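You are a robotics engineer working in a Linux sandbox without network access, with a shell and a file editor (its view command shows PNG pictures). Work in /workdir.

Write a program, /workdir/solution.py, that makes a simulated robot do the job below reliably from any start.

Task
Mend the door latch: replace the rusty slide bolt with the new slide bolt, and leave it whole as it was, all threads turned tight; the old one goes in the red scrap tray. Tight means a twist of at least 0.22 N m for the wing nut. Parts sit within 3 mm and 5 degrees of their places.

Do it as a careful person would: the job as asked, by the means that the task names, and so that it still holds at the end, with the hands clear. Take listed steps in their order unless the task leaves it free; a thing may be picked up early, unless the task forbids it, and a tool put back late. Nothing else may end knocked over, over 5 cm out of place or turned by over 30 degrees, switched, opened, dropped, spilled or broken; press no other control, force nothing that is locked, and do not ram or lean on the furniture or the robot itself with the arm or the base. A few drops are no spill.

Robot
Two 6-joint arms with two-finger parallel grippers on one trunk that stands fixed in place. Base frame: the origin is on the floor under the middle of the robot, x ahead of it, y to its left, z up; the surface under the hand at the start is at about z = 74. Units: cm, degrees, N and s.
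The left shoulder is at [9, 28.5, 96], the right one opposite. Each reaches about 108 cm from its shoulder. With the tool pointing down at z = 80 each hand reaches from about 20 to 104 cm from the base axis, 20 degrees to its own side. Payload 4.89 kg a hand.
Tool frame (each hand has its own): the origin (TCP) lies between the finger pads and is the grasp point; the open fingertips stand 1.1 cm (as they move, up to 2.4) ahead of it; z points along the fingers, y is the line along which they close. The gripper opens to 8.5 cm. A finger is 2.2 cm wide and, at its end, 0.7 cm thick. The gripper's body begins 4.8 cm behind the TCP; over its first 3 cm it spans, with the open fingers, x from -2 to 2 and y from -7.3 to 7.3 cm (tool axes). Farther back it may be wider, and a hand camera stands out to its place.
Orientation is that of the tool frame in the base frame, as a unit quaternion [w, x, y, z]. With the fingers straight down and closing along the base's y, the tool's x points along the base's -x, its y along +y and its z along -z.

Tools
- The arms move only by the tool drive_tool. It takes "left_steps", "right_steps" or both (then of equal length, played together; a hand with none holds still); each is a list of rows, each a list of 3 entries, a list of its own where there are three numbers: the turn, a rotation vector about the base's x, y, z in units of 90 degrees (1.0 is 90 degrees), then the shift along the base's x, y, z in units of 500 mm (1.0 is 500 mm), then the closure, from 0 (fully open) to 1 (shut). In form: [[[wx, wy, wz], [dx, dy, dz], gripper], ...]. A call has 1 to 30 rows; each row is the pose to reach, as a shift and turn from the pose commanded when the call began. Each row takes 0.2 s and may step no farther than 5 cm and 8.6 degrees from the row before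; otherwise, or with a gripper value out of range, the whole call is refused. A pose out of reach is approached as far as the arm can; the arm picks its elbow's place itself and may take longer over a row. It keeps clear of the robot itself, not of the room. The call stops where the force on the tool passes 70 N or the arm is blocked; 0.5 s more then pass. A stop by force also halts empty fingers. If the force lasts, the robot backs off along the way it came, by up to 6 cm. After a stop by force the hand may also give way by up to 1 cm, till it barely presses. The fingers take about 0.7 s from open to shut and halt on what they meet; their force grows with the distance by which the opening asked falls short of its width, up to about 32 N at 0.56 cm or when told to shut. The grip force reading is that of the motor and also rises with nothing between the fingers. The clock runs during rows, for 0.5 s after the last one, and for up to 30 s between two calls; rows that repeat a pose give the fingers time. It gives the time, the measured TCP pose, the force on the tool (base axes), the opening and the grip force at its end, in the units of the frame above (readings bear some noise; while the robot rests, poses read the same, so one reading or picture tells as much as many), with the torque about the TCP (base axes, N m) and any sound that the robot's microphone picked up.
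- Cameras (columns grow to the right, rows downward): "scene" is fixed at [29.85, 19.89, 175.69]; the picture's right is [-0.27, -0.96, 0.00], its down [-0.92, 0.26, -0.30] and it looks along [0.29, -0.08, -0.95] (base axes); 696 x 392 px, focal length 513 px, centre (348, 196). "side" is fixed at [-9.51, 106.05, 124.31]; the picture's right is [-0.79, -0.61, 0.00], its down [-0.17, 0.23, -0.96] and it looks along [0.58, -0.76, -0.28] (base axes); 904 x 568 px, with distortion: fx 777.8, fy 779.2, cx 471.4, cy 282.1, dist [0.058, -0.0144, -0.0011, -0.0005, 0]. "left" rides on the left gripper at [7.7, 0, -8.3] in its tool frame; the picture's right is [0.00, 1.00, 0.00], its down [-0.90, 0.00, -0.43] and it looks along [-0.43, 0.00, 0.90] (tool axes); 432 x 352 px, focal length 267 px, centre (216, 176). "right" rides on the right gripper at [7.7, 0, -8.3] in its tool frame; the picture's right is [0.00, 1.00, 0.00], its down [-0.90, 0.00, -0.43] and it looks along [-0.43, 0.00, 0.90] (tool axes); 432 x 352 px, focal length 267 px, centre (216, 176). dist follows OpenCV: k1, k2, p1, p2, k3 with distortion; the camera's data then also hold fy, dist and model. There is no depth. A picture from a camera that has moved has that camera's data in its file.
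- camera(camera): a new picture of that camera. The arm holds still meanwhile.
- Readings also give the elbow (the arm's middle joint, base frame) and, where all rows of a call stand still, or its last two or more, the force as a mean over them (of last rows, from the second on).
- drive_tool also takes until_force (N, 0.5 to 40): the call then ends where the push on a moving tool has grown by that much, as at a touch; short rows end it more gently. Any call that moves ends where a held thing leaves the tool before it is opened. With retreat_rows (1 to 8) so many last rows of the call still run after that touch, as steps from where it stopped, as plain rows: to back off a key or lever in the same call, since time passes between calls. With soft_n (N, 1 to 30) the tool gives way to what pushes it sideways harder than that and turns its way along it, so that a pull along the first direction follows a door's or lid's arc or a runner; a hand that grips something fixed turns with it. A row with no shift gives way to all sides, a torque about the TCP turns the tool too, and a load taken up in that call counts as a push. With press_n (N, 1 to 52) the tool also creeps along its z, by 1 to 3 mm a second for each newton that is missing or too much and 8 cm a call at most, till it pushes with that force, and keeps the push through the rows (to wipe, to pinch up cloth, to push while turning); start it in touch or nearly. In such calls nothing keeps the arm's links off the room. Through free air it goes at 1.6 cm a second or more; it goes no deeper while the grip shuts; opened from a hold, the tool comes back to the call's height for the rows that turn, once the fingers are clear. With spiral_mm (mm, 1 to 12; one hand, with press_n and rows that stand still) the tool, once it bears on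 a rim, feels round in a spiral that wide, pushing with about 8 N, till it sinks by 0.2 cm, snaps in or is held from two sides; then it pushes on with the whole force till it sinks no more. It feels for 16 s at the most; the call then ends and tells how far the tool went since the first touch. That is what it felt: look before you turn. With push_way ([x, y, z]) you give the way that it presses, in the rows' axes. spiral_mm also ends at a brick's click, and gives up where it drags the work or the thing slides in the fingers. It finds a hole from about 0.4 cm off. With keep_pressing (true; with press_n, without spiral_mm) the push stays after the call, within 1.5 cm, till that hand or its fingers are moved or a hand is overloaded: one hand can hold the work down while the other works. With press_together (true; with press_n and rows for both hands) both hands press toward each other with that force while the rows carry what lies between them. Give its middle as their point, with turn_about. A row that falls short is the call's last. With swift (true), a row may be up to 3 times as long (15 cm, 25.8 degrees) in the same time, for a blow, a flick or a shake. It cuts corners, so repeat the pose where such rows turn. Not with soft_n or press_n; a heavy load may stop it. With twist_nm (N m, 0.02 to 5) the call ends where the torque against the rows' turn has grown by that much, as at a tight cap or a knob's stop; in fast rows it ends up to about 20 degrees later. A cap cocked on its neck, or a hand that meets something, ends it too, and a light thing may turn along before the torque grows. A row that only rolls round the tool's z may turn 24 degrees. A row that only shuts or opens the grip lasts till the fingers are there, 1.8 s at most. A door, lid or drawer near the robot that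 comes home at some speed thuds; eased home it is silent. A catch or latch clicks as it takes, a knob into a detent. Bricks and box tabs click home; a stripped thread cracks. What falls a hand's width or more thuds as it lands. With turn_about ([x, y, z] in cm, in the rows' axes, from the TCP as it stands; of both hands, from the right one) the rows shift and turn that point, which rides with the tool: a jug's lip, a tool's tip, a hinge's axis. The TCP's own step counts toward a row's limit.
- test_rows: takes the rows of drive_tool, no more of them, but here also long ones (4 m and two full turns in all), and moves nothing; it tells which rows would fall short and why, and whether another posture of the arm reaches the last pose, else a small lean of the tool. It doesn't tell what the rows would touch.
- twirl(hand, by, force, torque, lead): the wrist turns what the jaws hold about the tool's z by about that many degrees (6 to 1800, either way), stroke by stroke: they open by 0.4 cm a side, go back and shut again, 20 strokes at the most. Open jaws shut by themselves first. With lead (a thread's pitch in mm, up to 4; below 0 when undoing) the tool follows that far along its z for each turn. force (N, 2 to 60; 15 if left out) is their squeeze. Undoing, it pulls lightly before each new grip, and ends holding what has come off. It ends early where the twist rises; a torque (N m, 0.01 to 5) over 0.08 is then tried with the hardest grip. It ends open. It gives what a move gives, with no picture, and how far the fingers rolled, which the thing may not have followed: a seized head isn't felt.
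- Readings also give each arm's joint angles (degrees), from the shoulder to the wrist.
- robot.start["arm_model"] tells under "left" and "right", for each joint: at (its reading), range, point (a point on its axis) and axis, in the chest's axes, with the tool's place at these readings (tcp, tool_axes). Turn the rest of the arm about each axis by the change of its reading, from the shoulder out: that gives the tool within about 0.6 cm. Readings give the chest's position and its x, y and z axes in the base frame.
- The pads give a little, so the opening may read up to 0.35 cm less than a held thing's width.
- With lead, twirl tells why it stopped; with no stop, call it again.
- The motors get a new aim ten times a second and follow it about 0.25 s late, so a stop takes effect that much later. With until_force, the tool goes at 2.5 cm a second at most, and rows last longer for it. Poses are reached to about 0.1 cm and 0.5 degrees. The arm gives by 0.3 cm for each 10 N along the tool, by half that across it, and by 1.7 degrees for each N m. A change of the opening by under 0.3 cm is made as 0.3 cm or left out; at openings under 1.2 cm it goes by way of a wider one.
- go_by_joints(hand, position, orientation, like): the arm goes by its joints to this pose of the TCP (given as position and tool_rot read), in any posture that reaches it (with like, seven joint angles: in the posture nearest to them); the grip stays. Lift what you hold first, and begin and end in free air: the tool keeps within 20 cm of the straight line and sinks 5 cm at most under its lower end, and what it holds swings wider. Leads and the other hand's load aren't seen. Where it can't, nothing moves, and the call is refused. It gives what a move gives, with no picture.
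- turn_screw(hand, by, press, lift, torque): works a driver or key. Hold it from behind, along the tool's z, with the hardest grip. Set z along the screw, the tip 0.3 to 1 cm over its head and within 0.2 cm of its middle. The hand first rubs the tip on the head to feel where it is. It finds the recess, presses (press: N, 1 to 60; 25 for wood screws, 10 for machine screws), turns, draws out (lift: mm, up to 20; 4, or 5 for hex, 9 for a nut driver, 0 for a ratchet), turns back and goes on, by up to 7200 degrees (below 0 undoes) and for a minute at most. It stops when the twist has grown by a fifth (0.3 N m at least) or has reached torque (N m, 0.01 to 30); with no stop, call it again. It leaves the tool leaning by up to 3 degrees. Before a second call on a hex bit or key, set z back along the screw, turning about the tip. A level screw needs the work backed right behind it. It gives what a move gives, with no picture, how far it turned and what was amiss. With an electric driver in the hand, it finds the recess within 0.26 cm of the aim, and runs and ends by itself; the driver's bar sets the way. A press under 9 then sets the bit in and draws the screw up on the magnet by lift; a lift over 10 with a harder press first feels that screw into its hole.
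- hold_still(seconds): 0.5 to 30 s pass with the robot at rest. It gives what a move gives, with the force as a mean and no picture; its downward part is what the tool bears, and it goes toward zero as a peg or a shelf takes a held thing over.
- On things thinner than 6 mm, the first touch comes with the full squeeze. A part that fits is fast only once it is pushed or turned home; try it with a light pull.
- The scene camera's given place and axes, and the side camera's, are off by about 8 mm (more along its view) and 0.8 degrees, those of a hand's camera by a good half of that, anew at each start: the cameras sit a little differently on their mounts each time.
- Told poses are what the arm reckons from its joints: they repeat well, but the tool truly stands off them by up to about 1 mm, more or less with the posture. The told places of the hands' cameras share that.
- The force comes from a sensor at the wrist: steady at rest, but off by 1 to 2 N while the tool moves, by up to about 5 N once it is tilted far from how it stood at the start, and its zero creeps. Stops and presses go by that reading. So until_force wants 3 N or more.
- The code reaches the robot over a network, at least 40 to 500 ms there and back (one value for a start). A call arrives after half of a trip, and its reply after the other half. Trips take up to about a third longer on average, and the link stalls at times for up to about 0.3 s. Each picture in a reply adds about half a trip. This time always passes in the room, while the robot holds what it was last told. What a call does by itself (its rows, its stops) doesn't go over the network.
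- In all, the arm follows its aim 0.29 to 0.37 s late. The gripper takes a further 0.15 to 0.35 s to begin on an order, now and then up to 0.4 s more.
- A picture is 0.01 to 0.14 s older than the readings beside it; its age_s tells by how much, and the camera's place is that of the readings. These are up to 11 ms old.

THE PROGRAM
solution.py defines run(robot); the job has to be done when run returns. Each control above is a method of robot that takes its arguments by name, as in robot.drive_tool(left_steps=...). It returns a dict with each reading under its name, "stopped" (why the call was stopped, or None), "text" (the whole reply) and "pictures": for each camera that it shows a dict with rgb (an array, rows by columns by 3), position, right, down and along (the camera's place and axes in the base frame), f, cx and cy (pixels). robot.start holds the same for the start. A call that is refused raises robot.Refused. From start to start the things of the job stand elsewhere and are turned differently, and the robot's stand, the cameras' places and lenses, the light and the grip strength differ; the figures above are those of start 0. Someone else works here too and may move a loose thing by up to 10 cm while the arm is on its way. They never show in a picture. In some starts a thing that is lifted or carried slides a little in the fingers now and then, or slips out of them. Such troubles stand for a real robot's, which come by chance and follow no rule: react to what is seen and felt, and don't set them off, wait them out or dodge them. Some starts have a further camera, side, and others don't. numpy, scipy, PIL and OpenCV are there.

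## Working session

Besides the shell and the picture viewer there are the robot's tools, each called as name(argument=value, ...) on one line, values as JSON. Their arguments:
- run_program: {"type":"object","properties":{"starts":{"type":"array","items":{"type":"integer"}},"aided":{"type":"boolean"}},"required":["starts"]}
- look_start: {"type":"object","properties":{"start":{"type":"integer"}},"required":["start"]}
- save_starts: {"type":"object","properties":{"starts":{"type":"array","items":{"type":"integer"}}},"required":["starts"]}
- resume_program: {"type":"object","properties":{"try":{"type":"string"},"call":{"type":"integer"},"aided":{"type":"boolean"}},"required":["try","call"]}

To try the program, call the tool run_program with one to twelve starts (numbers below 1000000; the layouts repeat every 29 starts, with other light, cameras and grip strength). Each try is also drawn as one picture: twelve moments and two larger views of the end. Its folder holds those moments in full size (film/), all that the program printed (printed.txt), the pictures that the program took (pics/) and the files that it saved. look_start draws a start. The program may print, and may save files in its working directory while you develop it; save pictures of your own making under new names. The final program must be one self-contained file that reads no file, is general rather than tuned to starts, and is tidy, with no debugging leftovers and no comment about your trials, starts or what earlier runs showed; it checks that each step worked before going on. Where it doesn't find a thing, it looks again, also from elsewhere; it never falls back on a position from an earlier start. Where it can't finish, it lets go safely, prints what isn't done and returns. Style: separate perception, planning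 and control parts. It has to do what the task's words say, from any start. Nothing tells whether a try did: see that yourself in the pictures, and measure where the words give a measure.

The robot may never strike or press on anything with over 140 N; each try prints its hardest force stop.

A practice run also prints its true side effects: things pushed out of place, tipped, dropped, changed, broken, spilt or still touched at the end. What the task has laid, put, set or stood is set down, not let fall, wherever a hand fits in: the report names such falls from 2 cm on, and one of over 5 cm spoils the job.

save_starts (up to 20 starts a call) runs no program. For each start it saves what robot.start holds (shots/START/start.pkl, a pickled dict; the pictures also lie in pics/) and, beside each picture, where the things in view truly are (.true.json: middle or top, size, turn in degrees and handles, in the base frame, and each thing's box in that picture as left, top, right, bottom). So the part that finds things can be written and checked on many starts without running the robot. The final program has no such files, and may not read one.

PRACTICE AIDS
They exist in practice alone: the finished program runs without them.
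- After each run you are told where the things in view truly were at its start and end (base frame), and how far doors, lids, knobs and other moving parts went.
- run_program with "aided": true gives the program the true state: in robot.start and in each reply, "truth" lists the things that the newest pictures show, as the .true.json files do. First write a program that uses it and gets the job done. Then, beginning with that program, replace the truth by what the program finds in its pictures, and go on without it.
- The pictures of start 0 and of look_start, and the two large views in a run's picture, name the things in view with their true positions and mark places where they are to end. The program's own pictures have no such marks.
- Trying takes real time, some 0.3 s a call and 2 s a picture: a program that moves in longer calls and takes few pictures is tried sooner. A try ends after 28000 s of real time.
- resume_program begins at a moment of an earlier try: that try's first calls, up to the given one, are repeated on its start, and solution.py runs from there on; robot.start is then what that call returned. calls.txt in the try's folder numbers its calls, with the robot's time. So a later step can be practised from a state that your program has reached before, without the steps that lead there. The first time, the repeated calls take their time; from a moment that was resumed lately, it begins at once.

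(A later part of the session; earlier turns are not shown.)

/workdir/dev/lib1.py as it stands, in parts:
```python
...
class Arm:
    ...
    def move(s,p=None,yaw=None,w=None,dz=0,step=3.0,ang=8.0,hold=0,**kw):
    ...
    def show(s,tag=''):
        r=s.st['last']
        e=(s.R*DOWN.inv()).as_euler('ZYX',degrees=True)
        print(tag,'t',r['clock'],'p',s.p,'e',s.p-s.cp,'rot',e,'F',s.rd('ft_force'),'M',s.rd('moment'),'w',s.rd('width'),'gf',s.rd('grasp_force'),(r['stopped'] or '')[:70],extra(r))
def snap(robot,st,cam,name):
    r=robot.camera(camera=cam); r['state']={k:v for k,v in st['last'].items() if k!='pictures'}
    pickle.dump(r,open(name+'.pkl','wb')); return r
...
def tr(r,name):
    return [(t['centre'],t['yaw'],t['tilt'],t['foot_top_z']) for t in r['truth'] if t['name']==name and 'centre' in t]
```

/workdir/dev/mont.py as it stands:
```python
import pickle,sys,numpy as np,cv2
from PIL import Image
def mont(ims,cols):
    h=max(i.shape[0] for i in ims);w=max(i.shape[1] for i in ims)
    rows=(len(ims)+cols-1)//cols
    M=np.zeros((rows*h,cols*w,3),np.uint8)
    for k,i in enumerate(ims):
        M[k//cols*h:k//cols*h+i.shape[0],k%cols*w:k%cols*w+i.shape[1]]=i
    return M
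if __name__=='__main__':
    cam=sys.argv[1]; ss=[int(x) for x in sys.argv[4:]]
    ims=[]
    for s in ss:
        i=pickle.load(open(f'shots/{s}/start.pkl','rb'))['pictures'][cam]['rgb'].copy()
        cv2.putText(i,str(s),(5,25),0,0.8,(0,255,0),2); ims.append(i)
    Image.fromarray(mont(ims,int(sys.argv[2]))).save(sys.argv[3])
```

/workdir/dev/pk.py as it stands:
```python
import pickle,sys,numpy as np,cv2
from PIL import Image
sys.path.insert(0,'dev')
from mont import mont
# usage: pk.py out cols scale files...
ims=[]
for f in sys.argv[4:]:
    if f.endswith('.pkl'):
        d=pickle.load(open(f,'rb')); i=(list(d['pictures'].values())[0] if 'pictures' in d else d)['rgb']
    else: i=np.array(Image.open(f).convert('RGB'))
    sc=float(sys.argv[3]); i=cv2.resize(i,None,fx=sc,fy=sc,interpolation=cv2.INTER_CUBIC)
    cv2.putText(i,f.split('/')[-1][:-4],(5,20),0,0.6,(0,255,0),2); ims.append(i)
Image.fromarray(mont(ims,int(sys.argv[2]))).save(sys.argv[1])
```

resume_program(try="006_start0", call=90, aided=true)

```text
start 0: the program ran to its end; ended at 357 s after 78 calls; force stops 0; side effects: none; picture: runs/007_start0/film.png
truly, at the start (base frame, cm): new slide bolt middle [57.8, 30.5, 76.0], turned -159.0 degrees; latch cover middle [69.5, 10.0, 78.7], turned -90.0 degrees; wing nut middle [65.1, 10.0, 78.8], turned -90.0 degrees; wing nut middle [73.9, 10.0, 78.8], turned -90.0 degrees; rusty slide bolt middle [69.5, 10.8, 78.6], turned -90.0 degrees; red scrap tray top [70.5, -17.5, 74.4], turned -90.0 degrees; red scrap tray middle [70.5, -17.5, 75.5], turned -90.0 degrees
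truly, at the end (base frame, cm): new slide bolt middle [57.8, 30.5, 76.0], turned -159.0 degrees; latch cover middle [69.5, 10.0, 78.7], turned -90.0 degrees; wing nut middle [65.1, 10.0, 78.8], turned -14.0 degrees; wing nut middle [73.9, 10.0, 78.8], turned -90.0 degrees; rusty slide bolt middle [69.5, 10.8, 78.6], turned -90.0 degrees; red scrap tray top [70.5, -17.5, 74.4], turned -90.0 degrees; leaflet middle [92.7, 14.8, 87.3], turned -93.0 degrees; red scrap tray middle [70.5, -17.5, 75.5], turned -90.0 degrees
8], -90.0, 0, [77.7, 79.8])] [([69.5, 10.8, 78.6], -90.0, 0, [76.6, 80.6])]
grip t 308.5 p [65.09 10.   80.95] e [ 0.01 -0.05  0.06] rot [90.16  0.16  0.  ] F [0.4, 0.4, 1.0] M [-0.05, 0.09, -0.01] w 4.17 gf 31.8  
turn t 313.9 p [65.09 10.01 80.88] e [ 0.01 -0.04  0.06] rot [-90.08   0.08  -0.08] F [0.5, -0.1, 0.3] M [0.01, 0.04, 0.04] w 4.17 gf 31.3  
9 [([65.1, 10.0, 78.9], 5.0, 0, [77.8, 80.0]), ([73.9, 10.0, 78.8], -90.0, 0, [77.7, 79.8])] [([69.5, 10.8, 78.6], -90.0, 0, [76.6, 80.6])]
grip t 320.6 p [65.09  9.99 80.92] e [ 0.01 -0.06  0.1 ] rot [90.  0.  0.] F [0.2, 0.9, 3.5] M [-0.06, 0.08, 0.02] w 4.17 gf 31.5  
turn t 326.0 p [65.07 10.03 80.87] e [-0.01 -0.02  0.11] rot [-90.08   0.16  -0.  ] F [0.9, -0.1, 2.8] M [-0.03, 0.06, 0.06] w 4.17 gf 31.1  
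10 [([65.1, 10.0, 78.8], -175.0, 0, [77.8, 79.9]), ([73.9, 10.0, 78.8], -90.0, 0, [77.7, 79.8])] [([69.5, 10.8, 78.6], -90.0, 0, [76.6, 80.6])]
grip t 332.4 p [65.09  9.98 80.82] e [ 0.01 -0.07  0.06] rot [90.   -0.08  0.08] F [0.9, 0.7, 0.5] M [-0.15, 0.13, -0.04] w 4.17 gf 31.5  
turn t 338.7 p [65.08 10.04 80.75] e [ 0.   -0.01  0.05] rot [-89.68   0.32  -0.16] F [0.2, 0.7, 0.7] M [-0.1, 0.07, 0.07] w 4.17 gf 31.9  
11 [([65.1, 10.0, 78.8], 5.0, 0, [77.7, 79.8]), ([73.9, 10.0, 78.8], -90.0, 0, [77.7, 79.8])] [([69.5, 10.8, 78.6], -90.0, 0, [76.6, 80.6])]
grip t 345.1 p [65.08 10.02 80.79] e [ 0.   -0.03  0.09] rot [89.84  0.08  0.24] F [-0.2, 0.4, 0.9] M [-0.05, -0.01, 0.03] w 4.17 gf 31.5  
turn t 346.5 p [65.08 10.02 80.79] e [0. 0. 0.] rot [76.35  0.11  0.23] F [0.5, 0.4, 0.9] M [-0.07, 0.02, -0.2] w 4.17 gf 31.5 stopped in row 4 (left hand): the torque grew by the amount asked; the 
12 [([65.1, 10.0, 78.8], -8.0, 0, [77.7, 79.8]), ([73.9, 10.0, 78.8], -90.0, 0, [77.7, 79.8])] [([69.5, 10.8, 78.6], -90.0, 0, [76.6, 80.6])]
more t 348.6 p [65.08 10.02 80.79] e [0. 0. 0.] rot [75.21  0.11  0.23] F [0.4, 0.1, 0.8] M [0.0, 0.13, 0.16] w 4.17 gf 31.4  
more t 350.5 p [65.08 10.01 80.79] e [ 0.   -0.01  0.  ] rot [73.33  0.12  0.23] F [1.1, -0.4, 0.8] M [-0.07, -0.1, 0.19] w 4.17 gf 31.5  
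more t 352.3 p [65.08 10.01 80.78] e [ 0.   -0.01 -0.01] rot [71.04  0.12  0.23] F [-1.1, 0.4, 1.6] M [-0.06, 0.03, 0.21] w 4.17 gf 31.5  
more t 354.1 p [65.08 10.01 80.78] e [ 0.   -0.01 -0.01] rot [69.22  0.12  0.22] F [0.1, 0.6, 1.3] M [-0.01, 0.21, 0.17] w 4.17 gf 31.8  
3 [([65.1, 10.0, 78.8], -14.0, 0, [77.7, 79.8]), ([73.9, 10.0, 78.8], -90.0, 0, [77.7, 79.8])] [([69.5, 10.8, 78.6], -90.0, 0, [76.6, 80.6])]
```

```bash
cd /workdir; R=runs/007_start0; cat $R/printed.txt | cut -c1-260; python3 dev/pk.py v/a.png 3 1.6 $R/{t0,s00,s01,s11,s12,end}.pkl
```

```text
 t 191.0 p [65.07  9.98 82.28] e [-0.03 -0.02 -0.02] rot [89.92 -0.24  0.08] F [0.4, 0.1, 0.5] M [-0.01, 0.06, 0.0] w 4.17 gf 32.2  
touch t 193.5 p [65.08 10.05 81.6 ] e [0. 0. 0.] rot [90.   -0.24  0.08] F [0.5, 0.3, 0.9] M [-0.03, 0.05, 0.04] w 4.17 gf 31.1 stopped in row 9 (left hand): the force on the tool changed by as much 
[([65.1, 10.0, 79.5], 5.0, 0, [78.4, 80.6]), ([73.9, 10.0, 78.8], -90.0, 0, [77.7, 79.8])]
press t 195.4 p [65.08 10.05 81.6 ] e [0.   0.   0.15] rot [90.   -0.24  0.08] F [-0.1, 0.3, 2.9] M [-0.03, 0.04, 0.04] w 4.17 gf 31.9  
turn t 200.8 p [65.04  9.98 81.55] e [-0.04 -0.07  0.16] rot [-90.16  -0.16   0.  ] F [-0.3, 0.8, 3.5] M [-0.06, 0.05, 0.05] w 4.17 gf 31.9  
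0 [([65.1, 10.0, 79.5], -175.0, 0, [78.4, 80.5]), ([73.9, 10.0, 78.8], -90.0, 0, [77.7, 79.8])] [([69.5, 10.8, 78.6], -90.0, 0, [76.6, 80.6])]
pull t 202.8 p [65.04  9.98 81.55] e [-0.04 -0.07 -0.19] rot [-90.16  -0.16   0.  ] F [0.5, 0.1, -5.1] M [-0.07, 0.02, 0.0] w 4.17 gf 32.3  
grip t 209.9 p [65.08  9.98 81.44] e [ 0.   -0.07  0.05] rot [89.84 -0.08  0.08] F [0.1, 0.3, 0.3] M [-0.05, 0.01, 0.02] w 4.17 gf 31.5  
turn t 215.4 p [65.06 10.03 81.38] e [-0.02 -0.02  0.06] rot [-90.08   0.16  -0.  ] F [0.7, 0.3, 0.6] M [-0.04, 0.09, 0.05] w 4.17 gf 31.6  
1 [([65.1, 10.0, 79.4], 5.0, 0, [78.3, 80.5]), ([73.9, 10.0, 78.8], -90.0, 0, [77.7, 79.8])] [([69.5, 10.8, 78.6], -90.0, 0, [76.6, 80.6])]
pull t 217.3 p [65.06 10.02 81.38] e [-0.02 -0.03 -0.29] rot [-90.     0.16   0.  ] F [0.8, -0.2, -8.1] M [-0.03, 0.05, 0.04] w 4.17 gf 31.6  
grip t 224.3 p [65.06 10.01 81.38] e [-0.02 -0.04  0.06] rot [90.16  0.24  0.08] F [0.4, 0.0, 0.6] M [-0.01, 0.05, 0.01] w 4.17 gf 31.7  
turn t 229.7 p [65.07 10.   81.33] e [-0.01 -0.05  0.07] rot [-90.     0.16   0.  ] F [0.5, 0.3, 0.5] M [-0.05, 0.08, 0.05] w 4.17 gf 31.8  
2 [([65.1, 10.0, 79.3], -175.0, 0, [78.3, 80.4]), ([73.9, 10.0, 78.8], -90.0, 0, [77.7, 79.8])] [([69.5, 10.8, 78.6], -90.0, 0, [76.6, 80.6])]
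grip t 236.3 p [65.07  9.98 81.36] e [-0.01 -0.07  0.1 ] rot [90.    0.    0.16] F [-0.4, 0.6, 3.1] M [-0.09, 0.06, 0.0] w 4.17 gf 32.0  
turn t 241.7 p [65.06 10.02 81.29] e [-0.02 -0.03  0.09] rot [-89.84   0.24   0.08] F [0.2, 0.1, 1.1] M [-0.04, -0.01, 0.04] w 4.17 gf 31.7  
3 [([65.1, 10.0, 79.3], 5.0, 0, [78.2, 80.3]), ([73.9, 10.0, 78.8], -90.0, 0, [77.7, 79.8])] [([69.5, 10.8, 78.6], -90.0, 0, [76.6, 80.6])]
grip t 248.4 p [65.08 10.02 81.27] e [ 0.   -0.03  0.07] rot [90.16  0.24  0.08] F [0.2, 0.0, 0.5] M [-0.01, 0.03, 0.0] w 4.17 gf 31.1  
turn t 253.8 p [65.08 10.01 81.21] e [ 0.   -0.04  0.07] rot [-90.     0.16   0.  ] F [0.5, 0.3, 0.4] M [-0.06, 0.07, 0.05] w 4.17 gf 31.7  
4 [([65.1, 10.0, 79.2], -175.0, 0, [78.1, 80.3]), ([73.9, 10.0, 78.8], -90.0, 0, [77.7, 79.8])] [([69.5, 10.8, 78.6], -90.0, 0, [76.6, 80.6])]
grip t 260.7 p [65.06  9.98 81.2 ] e [-0.02 -0.07  0.06] rot [89.84 -0.16  0.  ] F [0.2, 0.2, 0.6] M [-0.02, 0.04, -0.02] w 4.17 gf 31.9  
turn t 266.2 p [65.06 10.05 81.13] e [-0.02  0.    0.06] rot [-89.84   0.16   0.  ] F [0.5, 0.1, 0.5] M [-0.02, 0.09, 0.04] w 4.17 gf 31.8  
5 [([65.1, 10.0, 79.1], 5.0, 0, [78.1, 80.2]), ([73.9, 10.0, 78.8], -90.0, 0, [77.7, 79.8])] [([69.5, 10.8, 78.6], -90.0, 0, [76.6, 80.6])]
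grip t 272.9 p [65.06 10.01 81.18] e [-0.02 -0.04  0.11] rot [90.    0.08  0.08] F [-0.7, 0.7, 3.1] M [-0.1, -0.01, 0.0] w 4.17 gf 31.5  
turn t 278.3 p [65.06 10.03 81.11] e [-0.02 -0.02  0.1 ] rot [-90.     0.08  -0.08] F [0.3, 0.0, 3.7] M [0.01, 0.11, 0.02] w 4.17 gf 31.9  
6 [([65.1, 10.0, 79.1], -175.0, 0, [78.0, 80.2]), ([73.9, 10.0, 78.8], -90.0, 0, [77.7, 79.8])] [([69.5, 10.8, 78.6], -90.0, 0, [76.6, 80.6])]
grip t 284.8 p [65.08  9.96 81.07] e [ 0.   -0.09  0.06] rot [90.    0.24  0.08] F [0.2, 0.5, 0.0] M [-0.08, 0.03, -0.02] w 4.17 gf 31.3  
turn t 290.2 p [65.07 10.04 81.01] e [-0.01 -0.01  0.06] rot [-89.84   0.16   0.  ] F [0.2, -0.1, 0.6] M [-0.03, 0.03, 0.04] w 4.17 gf 30.9  
7 [([65.1, 10.0, 79.0], 5.0, 0, [77.9, 80.1]), ([73.9, 10.0, 78.8], -90.0, 0, [77.7, 79.8])] [([69.5, 10.8, 78.6], -90.0, 0, [76.6, 80.6])]
grip t 296.6 p [65.07 10.01 81.05] e [-0.01 -0.04  0.1 ] rot [89.84  0.    0.16] F [0.3, 0.4, 0.3] M [-0.08, 0.02, 0.01] w 4.17 gf 31.4  
turn t 302.1 p [65.07 10.01 80.98] e [-0.01 -0.04  0.09] rot [-89.84   0.16   0.  ] F [0.8, 0.3, 0.0] M [-0.01, 0.0, 0.01] w 4.17 gf 31.7  
8 [([65.1, 10.0, 79.0], -175.0, 0, [77.9, 80.0]), ([73.9, 10.0, 78.8], -90.0, 0, [77.7, 79.8])] [([69.5, 10.8, 78.6], -90.0, 0, [76.6, 80.6])]
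grip t 308.5 p [65.09 10.   80.95] e [ 0.01 -0.05  0.06] rot [90.16  0.16  0.  ] F [0.4, 0.4, 1.0] M [-0.05, 0.09, -0.01] w 4.17 gf 31.8  
turn t 313.9 p [65.09 10.01 80.88] e [ 0.01 -0.04  0.06] rot [-90.08   0.08  -0.08] F [0.5, -0.1, 0.3] M [0.01, 0.04, 0.04] w 4.17 gf 31.3  
9 [([65.1, 10.0, 78.9], 5.0, 0, [77.8, 80.0]), ([73.9, 10.0, 78.8], -90.0, 0, [77.7, 79.8])] [([69.5, 10.8, 78.6], -90.0, 0, [76.6, 80.6])]
grip t 320.6 p [65.09  9.99 80.92] e [ 0.01 -0.06  0.1 ] rot [90.  0.  0.] F [0.2, 0.9, 3.5] M [-0.06, 0.08, 0.02] w 4.17 gf 31.5  
turn t 326.0 p [65.07 10.03 80.87] e [-0.01 -0.02  0.11] rot [-90.08   0.16  -0.  ] F [0.9, -0.1, 2.8] M [-0.03, 0.06, 0.06] w 4.17 gf 31.1  
10 [([65.1, 10.0, 78.8], -175.0, 0, [77.8, 79.9]), ([73.9, 10.0, 78.8], -90.0, 0, [77.7, 79.8])] [([69.5, 10.8, 78.6], -90.0, 0, [76.6, 80.6])]
grip t 332.4 p [65.09  9.98 80.82] e [ 0.01 -0.07  0.06] rot [90.   -0.08  0.08] F [0.9, 0.7, 0.5] M [-0.15, 0.13, -0.04] w 4.17 gf 31.5  
turn t 338.7 p [65.08 10.04 80.75] e [ 0.   -0.01  0.05] rot [-89.68   0.32  -0.16] F [0.2, 0.7, 0.7] M [-0.1, 0.07, 0.07] w 4.17 gf 31.9  
11 [([65.1, 10.0, 78.8], 5.0, 0, [77.7, 79.8]), ([73.9, 10.0, 78.8], -90.0, 0, [77.7, 79.8])] [([69.5, 10.8, 78.6], -90.0, 0, [76.6, 80.6])]
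grip t 345.1 p [65.08 10.02 80.79] e [ 0.   -0.03  0.09] rot [89.84  0.08  0.24] F [-0.2, 0.4, 0.9] M [-0.05, -0.01, 0.03] w 4.17 gf 31.5  
turn t 346.5 p [65.08 10.02 80.79] e [0. 0. 0.] rot [76.35  0.11  0.23] F [0.5, 0.4, 0.9] M [-0.07, 0.02, -0.2] w 4.17 gf 31.5 stopped in row 4 (left hand): the torque grew by the amount asked; the 
12 [([65.1, 10.0, 78.8], -8.0, 0, [77.7, 79.8]), ([73.9, 10.0, 78.8], -90.0, 0, [77.7, 79.8])] [([69.5, 10.8, 78.6], -90.0, 0, [76.6, 80.6])]
more t 348.6 p [65.08 10.02 80.79] e [0. 0. 0.] rot [75.21  0.11  0.23] F [0.4, 0.1, 0.8] M [0.0, 0.13, 0.16] w 4.17 gf 31.4  
more t 350.5 p [65.08 10.01 80.79] e [ 0.   -0.01  0.  ] rot [73.33  0.12  0.23] F [1.1, -0.4, 0.8] M [-0.07, -0.1, 0.19] w 4.17 gf 31.5  
more t 352.3 p [65.08 10.01 80.78] e [ 0.   -0.01 -0.01] rot [71.04  0.12  0.23] F [-1.1, 0.4, 1.6] M [-0.06, 0.03, 0.21] w 4.17 gf 31.5  
more t 354.1 p [65.08 10.01 80.78] e [ 0.   -0.01 -0.01] rot [69.22  0.12  0.22] F [0.1, 0.6, 1.3] M [-0.01, 0.21, 0.17] w 4.17 gf 31.8  
3 [([65.1, 10.0, 78.8], -14.0, 0, [77.7, 79.8]), ([73.9, 10.0, 78.8], -90.0, 0, [77.7, 79.8])] [([69.5, 10.8, 78.6], -90.0, 0, [76.6, 80.6])]
```

View /workdir/v/a.png

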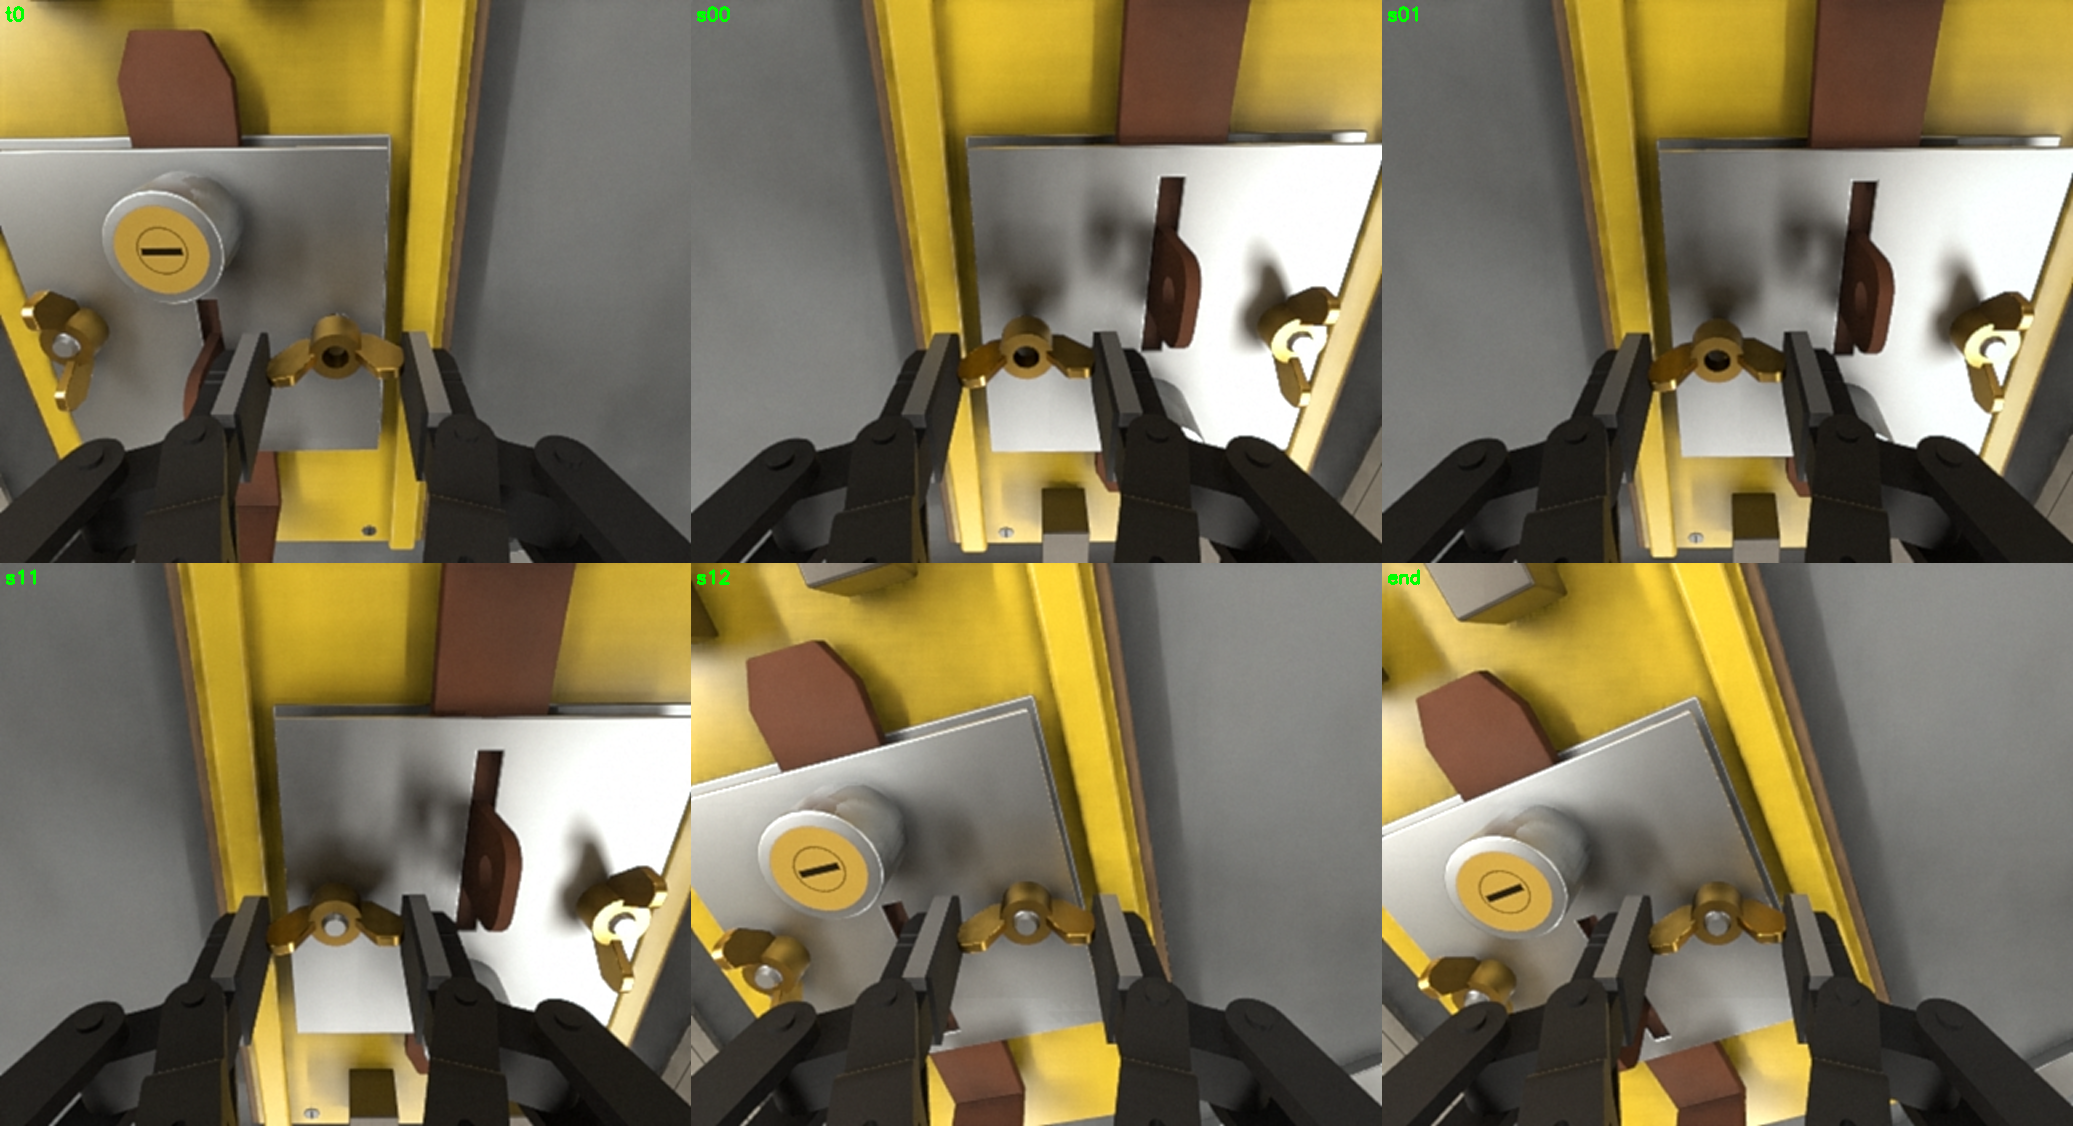

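```bash
cd /workdir; cat dev/lib1.py > solution.py; cat >> solution.py <<'E'
def run(robot):
    t0=time.time()
    st={'last':robot.start}
    T={t['name']:t for t in robot.start['truth']}
    L=Arm(robot,'left',st);Rr=Arm(robot,'right',st)
    c=np.array(T['latch cover']['centre'])
    n=c+[-4.4,0,0]
    L.move([n[0],n[1],86],0,w=4.9); L.show(); print('real',time.time()-t0)
    L.move([n[0],n[1],80.8],0,step=1); L.show(); print('real',time.time()-t0)
    L.move(w=0,hold=4); L.show('grip')
    for y in (1,2,4,8,15,30,45,60,90,60,45,30,20,10,5,0,-5,-10,-15,-20,-25,-30,-40,-50,-60,-75,-90):
        L.move(yaw=y,ang=3,hold=4); L.show(str(y))
    print('real',time.time()-t0)
    r=snap(robot,st,'left','end'); print(tr(r,'wing nut'),tr(r,'rusty slide bolt'))
    print('real',time.time()-t0)
    L.move(w=4.8); L.move(dz=4)
E
```

```text
(no output)
```

run_program(starts=[0], aided=true)

```text
start 0: the program ran to its end; ended at 77 s after 33 calls; force stops 0; side effects: none; picture: runs/008_start0/film.png
truly, at the start (base frame, cm): new slide bolt middle [57.8, 30.5, 76.0], turned -159.0 degrees; latch cover middle [69.5, 10.0, 78.7], turned -90.0 degrees; wing nut middle [65.1, 10.0, 78.8], turned -90.0 degrees; wing nut middle [73.9, 10.0, 78.8], turned -90.0 degrees; rusty slide bolt middle [69.5, 10.8, 78.6], turned -90.0 degrees; red scrap tray top [70.5, -17.5, 74.4], turned -90.0 degrees; red scrap tray middle [70.5, -17.5, 75.5], turned -90.0 degrees
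truly, at the end (base frame, cm): new slide bolt middle [57.8, 30.5, 76.0], turned -159.0 degrees; latch cover middle [69.5, 10.0, 78.7], turned -90.0 degrees; wing nut middle [65.1, 10.0, 78.8], turned -103.0 degrees; wing nut middle [73.9, 10.0, 78.8], turned -90.0 degrees; rusty slide bolt middle [69.5, 10.8, 78.6], turned -90.0 degrees; red scrap tray top [70.5, -17.5, 74.4], turned -90.0 degrees; leaflet middle [92.7, 14.8, 87.3], turned -93.0 degrees; red scrap tray middle [70.5, -17.5, 75.5], turned -90.0 degrees
35.3 p [65.09 10.01 80.86] e [-0.01  0.01  0.06] rot [45.03 -0.09  0.21] F [0.6, -0.2, 0.7] M [0.01, 0.1, 0.0] w 4.17 gf 31.5  
30 t 38.0 p [65.09 10.01 80.85] e [-0.01  0.01  0.05] rot [30.27 -0.06  0.22] F [0.0, -0.1, 1.2] M [0.0, -0.01, 0.01] w 4.17 gf 31.5  
20 t 40.4 p [65.09 10.   80.85] e [-0.01  0.    0.05] rot [20.04 -0.04  0.23] F [0.4, 0.4, 0.4] M [-0.06, 0.08, 0.0] w 4.17 gf 31.7  
10 t 42.8 p [65.09 10.   80.85] e [-0.01  0.    0.05] rot [ 9.98 -0.02  0.23] F [0.7, -0.3, 0.4] M [0.02, 0.1, 0.02] w 4.17 gf 31.4  
5 t 44.8 p [65.09 10.   80.85] e [-0.01  0.    0.05] rot [ 5.04 -0.01  0.23] F [0.4, -0.6, 0.3] M [0.09, 0.05, 0.04] w 4.17 gf 31.9  
0 t 46.9 p [65.09 10.   80.84] e [-0.01  0.    0.04] rot [ 0.23 -0.    0.23] F [0.4, 0.5, 0.7] M [-0.09, 0.06, 0.04] w 4.17 gf 31.7  
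-5 t 48.9 p [65.09  9.99 80.84] e [-0.01 -0.01  0.04] rot [-4.81  0.01  0.23] F [-0.2, 1.7, 1.6] M [-0.15, 0.09, 0.12] w 4.17 gf 32.2  
-10 t 50.9 p [65.09  9.99 80.83] e [-0.01 -0.01  0.03] rot [-9.76  0.02  0.23] F [0.0, -1.4, 0.2] M [-0.08, 0.04, 0.1] w 4.17 gf 31.7  
-15 t 53.0 p [65.09 10.01 80.79] e [-0.01  0.01 -0.01] rot [-14.7    0.03   0.23] F [0.1, -1.8, 0.8] M [0.11, 0.02, 0.1] w 4.17 gf 31.7  
-20 t 55.0 p [65.09 10.01 80.77] e [-0.01  0.01 -0.03] rot [-19.58   0.04   0.23] F [0.0, -1.2, 0.5] M [0.32, -0.04, 0.04] w 4.17 gf 31.9  
-25 t 57.0 p [65.08 10.01 80.77] e [-0.02  0.01 -0.03] rot [-24.82   0.05   0.22] F [0.1, 1.1, 0.7] M [0.05, 0.07, 0.23] w 4.17 gf 31.3  
-30 t 59.9 p [65.09 10.   80.76] e [-0.01  0.   -0.04] rot [-30.02   0.09   0.33] F [0.7, 1.1, 0.7] M [-0.26, 0.18, 0.02] w 4.17 gf 32.5  
-40 t 62.3 p [65.1 10.  80.8] e [0. 0. 0.] rot [-40.24   0.04   0.11] F [0.8, 0.0, 0.2] M [0.0, 0.13, -0.08] w 3.96 gf 31.1  
-50 t 64.8 p [65.11  9.98 80.78] e [ 0.01 -0.02 -0.02] rot [-50.41   0.1   -0.05] F [0.2, 0.1, 0.2] M [-0.19, 0.09, -0.36] w 3.67 gf 31.9  
-60 t 67.2 p [65.13  9.93 80.81] e [ 0.03 -0.07  0.01] rot [-59.9   -0.06  -0.1 ] F [-0.6, -3.4, 1.0] M [0.03, -0.01, 0.03] w 1.56 gf 32.5  
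-75 t 69.8 p [65.1   9.95 80.82] e [ 0.   -0.05  0.02] rot [-74.89  -0.12  -0.34] F [-0.2, -2.7, 0.4] M [-0.04, 0.11, 0.1] w 1.6 gf 32.1  
-90 t 72.5 p [65.08  9.98 80.83] e [-0.02 -0.02  0.03] rot [-89.68  -0.08  -0.08] F [-0.5, 1.1, 0.4] M [-0.06, 0.1, 0.13] w 1.63 gf 31.6  
real 174.34227347373962
[([65.1, 10.0, 78.8], -103.0, 0, [77.7, 79.8]), ([73.9, 10.0, 78.8], -90.0, 0, [77.7, 79.8])] [([69.5, 10.8, 78.6], -90.0, 0, [76.6, 80.6])]
real 176.30042624473572
```

```bash
cd /workdir; cat runs/008_start0/printed.txt | cut -c1-200
```

```text
 t 3.5 p [65.09  9.92 86.01] e [-0.01 -0.08  0.01] rot [0.   0.   0.11] F [0.2, 0.5, 0.4] M [-0.09, 0.04, 0.0] w 4.91 gf 0.1  
real 5.403887748718262
 t 5.5 p [65.1   9.95 80.81] e [ 0.   -0.05  0.01] rot [0. 0. 0.] F [0.5, 0.1, 0.2] M [-0.03, 0.06, -0.01] w 4.91 gf 0.0  
real 8.701396465301514
grip t 7.8 p [65.09  9.99 80.82] e [-0.01 -0.01  0.02] rot [0.   0.   0.11] F [0.5, 0.0, 0.5] M [0.0, 0.07, -0.02] w 4.17 gf 32.0  
1 t 9.6 p [65.09  9.99 80.82] e [-0.01 -0.01  0.02] rot [ 1.03 -0.    0.11] F [0.6, -0.5, -0.1] M [0.04, 0.03, -0.05] w 4.17 gf 31.4  
2 t 11.4 p [65.09  9.99 80.82] e [-0.01 -0.01  0.02] rot [ 1.95 -0.    0.11] F [0.4, -0.2, 0.4] M [0.04, 0.07, -0.05] w 4.17 gf 31.5  
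4 t 13.3 p [65.09  9.99 80.82] e [-0.01 -0.01  0.02] rot [ 3.78 -0.    0.11] F [0.7, 0.3, 0.4] M [0.0, 0.1, -0.05] w 4.17 gf 31.5  
8 t 15.3 p [65.09  9.99 80.82] e [-0.01 -0.01  0.02] rot [ 7.8  -0.01  0.11] F [0.4, 0.2, 0.6] M [-0.02, 0.07, -0.04] w 4.17 gf 32.4  
15 t 17.5 p [65.09  9.99 80.82] e [-0.01 -0.01  0.02] rot [15.06 -0.02  0.11] F [-0.1, 0.0, 0.6] M [0.01, 0.0, -0.02] w 4.17 gf 32.1  
30 t 20.1 p [65.09 10.   80.83] e [-0.01  0.    0.03] rot [30.02 -0.03  0.11] F [0.0, 0.2, 0.3] M [-0.03, 0.02, -0.02] w 4.17 gf 32.1  
45 t 22.8 p [65.09 10.   80.83] e [-0.01  0.    0.03] rot [44.92 -0.04  0.11] F [0.2, 0.5, 0.6] M [-0.06, 0.04, -0.02] w 4.17 gf 31.5  
60 t 25.4 p [65.08 10.02 80.87] e [-0.02  0.02  0.07] rot [59.84 -0.06  0.1 ] F [0.0, 0.5, 0.5] M [-0.08, 0.03, -0.01] w 4.17 gf 31.8  
90 t 29.1 p [65.07 10.03 80.88] e [-0.03  0.03  0.08] rot [90.    0.    0.16] F [0.6, 0.9, 0.9] M [-0.09, 0.1, -0.01] w 4.17 gf 32.3  
60 t 32.7 p [65.08 10.02 80.86] e [-0.02  0.02  0.06] rot [60.1  -0.11  0.2 ] F [0.5, 0.2, 0.8] M [-0.02, 0.09, -0.04] w 4.17 gf 31.9  
45 t 35.3 p [65.09 10.01 80.86] e [-0.01  0.01  0.06] rot [45.03 -0.09  0.21] F [0.6, -0.2, 0.7] M [0.01, 0.1, 0.0] w 4.17 gf 31.5  
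30 t 38.0 p [65.09 10.01 80.85] e [-0.01  0.01  0.05] rot [30.27 -0.06  0.22] F [0.0, -0.1, 1.2] M [0.0, -0.01, 0.01] w 4.17 gf 31.5  
20 t 40.4 p [65.09 10.   80.85] e [-0.01  0.    0.05] rot [20.04 -0.04  0.23] F [0.4, 0.4, 0.4] M [-0.06, 0.08, 0.0] w 4.17 gf 31.7  
10 t 42.8 p [65.09 10.   80.85] e [-0.01  0.    0.05] rot [ 9.98 -0.02  0.23] F [0.7, -0.3, 0.4] M [0.02, 0.1, 0.02] w 4.17 gf 31.4  
5 t 44.8 p [65.09 10.   80.85] e [-0.01  0.    0.05] rot [ 5.04 -0.01  0.23] F [0.4, -0.6, 0.3] M [0.09, 0.05, 0.04] w 4.17 gf 31.9  
0 t 46.9 p [65.09 10.   80.84] e [-0.01  0.    0.04] rot [ 0.23 -0.    0.23] F [0.4, 0.5, 0.7] M [-0.09, 0.06, 0.04] w 4.17 gf 31.7  
-5 t 48.9 p [65.09  9.99 80.84] e [-0.01 -0.01  0.04] rot [-4.81  0.01  0.23] F [-0.2, 1.7, 1.6] M [-0.15, 0.09, 0.12] w 4.17 gf 32.2  
-10 t 50.9 p [65.09  9.99 80.83] e [-0.01 -0.01  0.03] rot [-9.76  0.02  0.23] F [0.0, -1.4, 0.2] M [-0.08, 0.04, 0.1] w 4.17 gf 31.7  
-15 t 53.0 p [65.09 10.01 80.79] e [-0.01  0.01 -0.01] rot [-14.7    0.03   0.23] F [0.1, -1.8, 0.8] M [0.11, 0.02, 0.1] w 4.17 gf 31.7  
-20 t 55.0 p [65.09 10.01 80.77] e [-0.01  0.01 -0.03] rot [-19.58   0.04   0.23] F [0.0, -1.2, 0.5] M [0.32, -0.04, 0.04] w 4.17 gf 31.9  
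-25 t 57.0 p [65.08 10.01 80.77] e [-0.02  0.01 -0.03] rot [-24.82   0.05   0.22] F [0.1, 1.1, 0.7] M [0.05, 0.07, 0.23] w 4.17 gf 31.3  
-30 t 59.9 p [65.09 10.   80.76] e [-0.01  0.   -0.04] rot [-30.02   0.09   0.33] F [0.7, 1.1, 0.7] M [-0.26, 0.18, 0.02] w 4.17 gf 32.5  
-40 t 62.3 p [65.1 10.  80.8] e [0. 0. 0.] rot [-40.24   0.04   0.11] F [0.8, 0.0, 0.2] M [0.0, 0.13, -0.08] w 3.96 gf 31.1  
-50 t 64.8 p [65.11  9.98 80.78] e [ 0.01 -0.02 -0.02] rot [-50.41   0.1   -0.05] F [0.2, 0.1, 0.2] M [-0.19, 0.09, -0.36] w 3.67 gf 31.9  
-60 t 67.2 p [65.13  9.93 80.81] e [ 0.03 -0.07  0.01] rot [-59.9   -0.06  -0.1 ] F [-0.6, -3.4, 1.0] M [0.03, -0.01, 0.03] w 1.56 gf 32.5  
-75 t 69.8 p [65.1   9.95 80.82] e [ 0.   -0.05  0.02] rot [-74.89  -0.12  -0.34] F [-0.2, -2.7, 0.4] M [-0.04, 0.11, 0.1] w 1.6 gf 32.1  
-90 t 72.5 p [65.08  9.98 80.83] e [-0.02 -0.02  0.03] rot [-89.68  -0.08  -0.08] F [-0.5, 1.1, 0.4] M [-0.06, 0.1, 0.13] w 1.63 gf 31.6  
real 174.34227347373962
[([65.1, 10.0, 78.8], -103.0, 0, [77.7, 79.8]), ([73.9, 10.0, 78.8], -90.0, 0, [77.7, 79.8])] [([69.5, 10.8, 78.6], -90.0, 0, [76.6, 80.6])]
real 176.30042624473572
```

```bash
cd /workdir; python3 - <<'E'
import pickle,numpy as np
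np.set_printoptions(precision=2,suppress=True,linewidth=200)
for s in range(29):
    d=pickle.load(open(f'shots/{s}/start.pkl','rb'))
    print(s,end=' ')
    for c,p in d['pictures'].items():
        if c in('left','right'): print(c[0],p['rgb'].shape[:2],p['f'],p['cx'],p['cy'],p['position']-d[c+'_position'],p['along'],p.get('dist',''),end=' ')
        elif c=='scene': print(p['rgb'].shape[:2],p['f'],p['position'],'D' if 'dist' in p else '',end=' ')
    print()
E
cat dev/lib1.py > solution.py; cat >> solution.py <<'E'
def run(robot):
    t0=time.time(); print('start',time.strftime('%X'))
    st={'last':robot.start}
    T={t['name']:t for t in robot.start['truth']}
    c=np.array(T['latch cover']['centre'])
    side='left' if c[1]>=0 else 'right'
    L=Arm(robot,side,st);O=Arm(robot,'left' if side=='right' else 'right',st)
    if abs(O.cp[1]-c[1])<35: O.move([55,c[1]+(40 if O.side=='left' else -40),105],step=4.5)
    n=c+[-4.4,0,0]
    L.move([n[0],n[1],86],90,w=3.0,step=4.5); L.show()
    L.move([n[0],n[1],80.4],90,step=2); L.show()
    L.move(w=0,hold=1); L.show('grip')
    snap(robot,st,side,'g')
    for y in (85,80,75,70,60,50,45,40,35,30,25,20,10,0):
        L.move(yaw=y,ang=3,hold=3); L.show(str(y))
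        if y in (75,40,0): print(tr(snap(robot,st,side,'y%d'%y),'wing nut'))
    print('real',time.time()-t0)
    L.move(w=3.0); L.move(dz=4)
    print('end',time.strftime('%X'))
E
```

```text
0 (392, 696) 512.7 [ 29.85  19.89 175.69]  r (352, 432) 267.3 216.0 176.0 [-7.66  0.05  8.33] [ 0.43 -0.   -0.9 ]  l (352, 432) 267.3 216.0 176.0 [-7.66  0.07  8.43] [ 0.43 -0.   -0.9 ]  
1 (392, 696) 538.5 [ 43.82   1.33 179.76]  r (352, 432) 267.3 216.0 176.0 [-7.74  0.01  8.31] [ 0.43  0.   -0.9 ]  l (352, 432) 267.3 216.0 176.0 [-7.77  0.02  8.4 ] [ 0.43 -0.   -0.9 ]  
2 (392, 696) 324.1 [ 38.02  15.64 182.53]  r (352, 432) 267.3 216.0 176.0 [-7.73  0.02  8.34] [ 0.43  0.   -0.9 ]  l (352, 432) 267.3 216.0 176.0 [-7.79  0.07  8.37] [ 0.43  0.   -0.9 ]  
3 (392, 696) 538.5 [ 34.61  -2.77 178.65]  r (352, 432) 267.3 216.0 176.0 [-7.66  0.07  8.33] [ 0.43 -0.   -0.9 ]  l (352, 432) 267.3 216.0 176.0 [-7.65  0.06  8.4 ] [ 0.43 -0.   -0.9 ]  
4 (392, 696) 380.0 [ 35.97   4.33 181.42]  r (352, 432) 267.3 216.0 176.0 [-7.71 -0.02  8.34] [ 0.43 -0.   -0.9 ]  l (352, 432) 267.3 216.0 176.0 [-7.7  -0.1   8.38] [ 0.43  0.   -0.9 ]  
5 (392, 696) 401.5 [ 48.05 -13.87 178.7 ]  r (352, 432) 267.3 216.0 176.0 [-7.78  0.04  8.31] [ 0.43  0.   -0.9 ]  l (352, 432) 267.3 216.0 176.0 [-7.79  0.05  8.38] [ 0.43  0.   -0.9 ]  
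6 (392, 696) 538.5 [ 34.72   6.71 177.75]  r (352, 432) 267.3 216.0 176.0 [-7.74  0.04  8.3 ] [ 0.43  0.   -0.9 ]  l (352, 432) 267.3 216.0 176.0 [-7.73  0.1   8.4 ] [ 0.43  0.   -0.9 ]  
7 (392, 696) 379.9 [ 76.67   0.67 178.8 ]  r (352, 432) 267.3 216.0 176.0 [-7.66  0.08  8.3 ] [ 0.43 -0.   -0.9 ]  l (352, 432) 267.3 216.0 176.0 [-7.66  0.09  8.41] [ 0.43  0.   -0.9 ]  
8 (392, 696) 538.3 [ 40.98 -20.4  172.22]  r (352, 432) 267.3 216.0 176.0 [-7.73  0.03  8.33] [ 0.43 -0.   -0.9 ]  l (352, 432) 267.3 216.0 176.0 [-7.71  0.04  8.4 ] [ 0.43 -0.   -0.9 ]  
9 (392, 696) 487.8 [ 44.96 -10.   179.93]  r (352, 432) 267.3 216.0 176.0 [-7.69  0.05  8.32] [ 0.43 -0.   -0.9 ]  l (352, 432) 267.3 216.0 176.0 [-7.73  0.05  8.38] [ 0.43 -0.   -0.9 ]  
10 (392, 696) 449.8 [ 46.01 -13.43 173.52]  r (352, 432) 267.3 216.0 176.0 [-7.69 -0.02  8.3 ] [ 0.43  0.   -0.9 ]  l (352, 432) 267.3 216.0 176.0 [-7.76 -0.07  8.36] [ 0.43  0.   -0.9 ]  
11 (392, 696) 525.5 [ 51.16   5.15 179.85]  r (352, 432) 267.3 216.0 176.0 [-7.61 -0.03  8.35] [ 0.43 -0.   -0.9 ]  l (352, 432) 267.3 216.0 176.0 [-7.6   0.03  8.39] [ 0.43 -0.   -0.9 ]  
12 (392, 696) 361.2 [ 38.92   3.35 180.14]  r (352, 432) 267.3 216.0 176.0 [-7.67  0.03  8.32] [ 0.43  0.   -0.9 ]  l (352, 432) 267.3 216.0 176.0 [-7.71  0.08  8.39] [ 0.43 -0.   -0.9 ]  
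13 (392, 696) 538.5 [ 13.79 -10.87 208.32]  r (352, 432) 267.3 216.0 176.0 [-7.74  0.02  8.32] [ 0.43  0.   -0.9 ]  l (352, 432) 267.3 216.0 176.0 [-7.76  0.03  8.38] [ 0.43  0.   -0.9 ]  
14 (392, 696) 491.2 [ 32.73  15.34 180.71]  r (352, 432) 267.3 216.0 176.0 [-7.71  0.01  8.31] [ 0.43  0.   -0.9 ]  l (352, 432) 267.3 216.0 176.0 [-7.75  0.    8.35] [ 0.43  0.   -0.9 ]  
15 (392, 696) 422.0 [ 26.61  -9.74 182.31]  r (352, 432) 267.3 216.0 176.0 [-7.7   0.04  8.28] [ 0.43  0.   -0.9 ]  l (352, 432) 267.3 216.0 176.0 [-7.66  0.01  8.37] [ 0.43  0.   -0.9 ]  
16 (392, 696) 510.4 [ 86.79   8.14 181.69]  r (352, 432) 267.3 216.0 176.0 [-7.71 -0.08  8.32] [ 0.43  0.   -0.9 ]  l (352, 432) 267.3 216.0 176.0 [-7.71 -0.11  8.35] [ 0.43  0.   -0.9 ]  
17 (392, 696) 538.5 [ 38.51 -18.5  185.21]  r (352, 432) 267.3 216.0 176.0 [-7.63  0.03  8.34] [ 0.43 -0.   -0.9 ]  l (352, 432) 267.3 216.0 176.0 [-7.6   0.07  8.4 ] [ 0.43 -0.   -0.9 ]  
18 (392, 696) 538.5 [ 10.18   5.36 205.24]  r (352, 432) 267.3 216.0 176.0 [-7.67  0.05  8.31] [ 0.43  0.   -0.9 ]  l (352, 432) 267.3 216.0 176.0 [-7.67  0.06  8.38] [ 0.43  0.   -0.9 ]  
19 (392, 696) 538.5 [ 54.68  11.03 177.32]  r (352, 432) 267.3 216.0 176.0 [-7.69  0.03  8.31] [ 0.43  0.   -0.9 ]  l (352, 432) 267.3 216.0 176.0 [-7.75  0.04  8.36] [ 0.43 -0.   -0.9 ]  
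20 (392, 696) 507.2 [ 25.05  -2.36 175.67]  r (352, 432) 267.3 216.0 176.0 [-7.68  0.07  8.34] [ 0.43  0.   -0.9 ]  l (352, 432) 267.3 216.0 176.0 [-7.63  0.05  8.36] [ 0.43  0.   -0.9 ]  
21 (392, 696) 444.2 [ 19.94   5.91 182.71]  r (352, 432) 267.3 216.0 176.0 [-7.66 -0.01  8.34] [ 0.43 -0.   -0.9 ]  l (352, 432) 267.3 216.0 176.0 [-7.63 -0.04  8.36] [ 0.43 -0.   -0.9 ]  
22 (392, 696) 538.5 [ 34.49  -5.92 173.99]  r (352, 432) 267.3 216.0 176.0 [-7.63 -0.02  8.33] [ 0.43  0.   -0.9 ]  l (352, 432) 267.3 216.0 176.0 [-7.55  0.01  8.43] [ 0.43 -0.   -0.9 ]  
23 (392, 696) 538.5 [ 46.44  -4.99 184.19]  r (352, 432) 267.3 216.0 176.0 [-7.65 -0.01  8.33] [ 0.43  0.   -0.9 ]  l (352, 432) 267.3 216.0 176.0 [-7.61 -0.01  8.37] [ 0.43  0.   -0.9 ]  
24 (392, 696) 462.3 [ 29.01   2.05 176.9 ]  r (352, 432) 267.3 216.0 176.0 [-7.75 -0.01  8.34] [ 0.43  0.   -0.9 ]  l (352, 432) 267.3 216.0 176.0 [-7.78 -0.04  8.39] [ 0.43 -0.   -0.9 ]  
25 (392, 696) 538.5 [ 35.37  -0.26 179.8 ]  r (352, 432) 267.3 216.0 176.0 [-7.78 -0.02  8.33] [ 0.43  0.   -0.9 ]  l (352, 432) 267.3 216.0 176.0 [-7.78 -0.03  8.37] [ 0.43  0.   -0.9 ]  
26 (392, 696) 525.5 [ 43.58   6.45 179.44]  r (352, 432) 267.3 216.0 176.0 [-7.74  0.02  8.34] [ 0.43  0.   -0.9 ]  l (352, 432) 267.3 216.0 176.0 [-7.76  0.    8.43] [ 0.43  0.   -0.9 ]  
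27 (392, 696) 538.5 [ 10.   -14.78 204.57]  r (352, 432) 267.3 216.0 176.0 [-7.8  -0.04  8.29] [ 0.43  0.   -0.9 ]  l (352, 432) 267.3 216.0 176.0 [-7.78 -0.06  8.37] [ 0.43  0.   -0.9 ]  
28 (392, 696) 530.0 [ 26.28 -13.43 175.44]  r (352, 432) 267.3 216.0 176.0 [-7.73 -0.01  8.33] [ 0.43  0.   -0.9 ]  l (352, 432) 267.3 216.0 176.0 [-7.75  0.    8.34] [ 0.43  0.   -0.9 ]  
```

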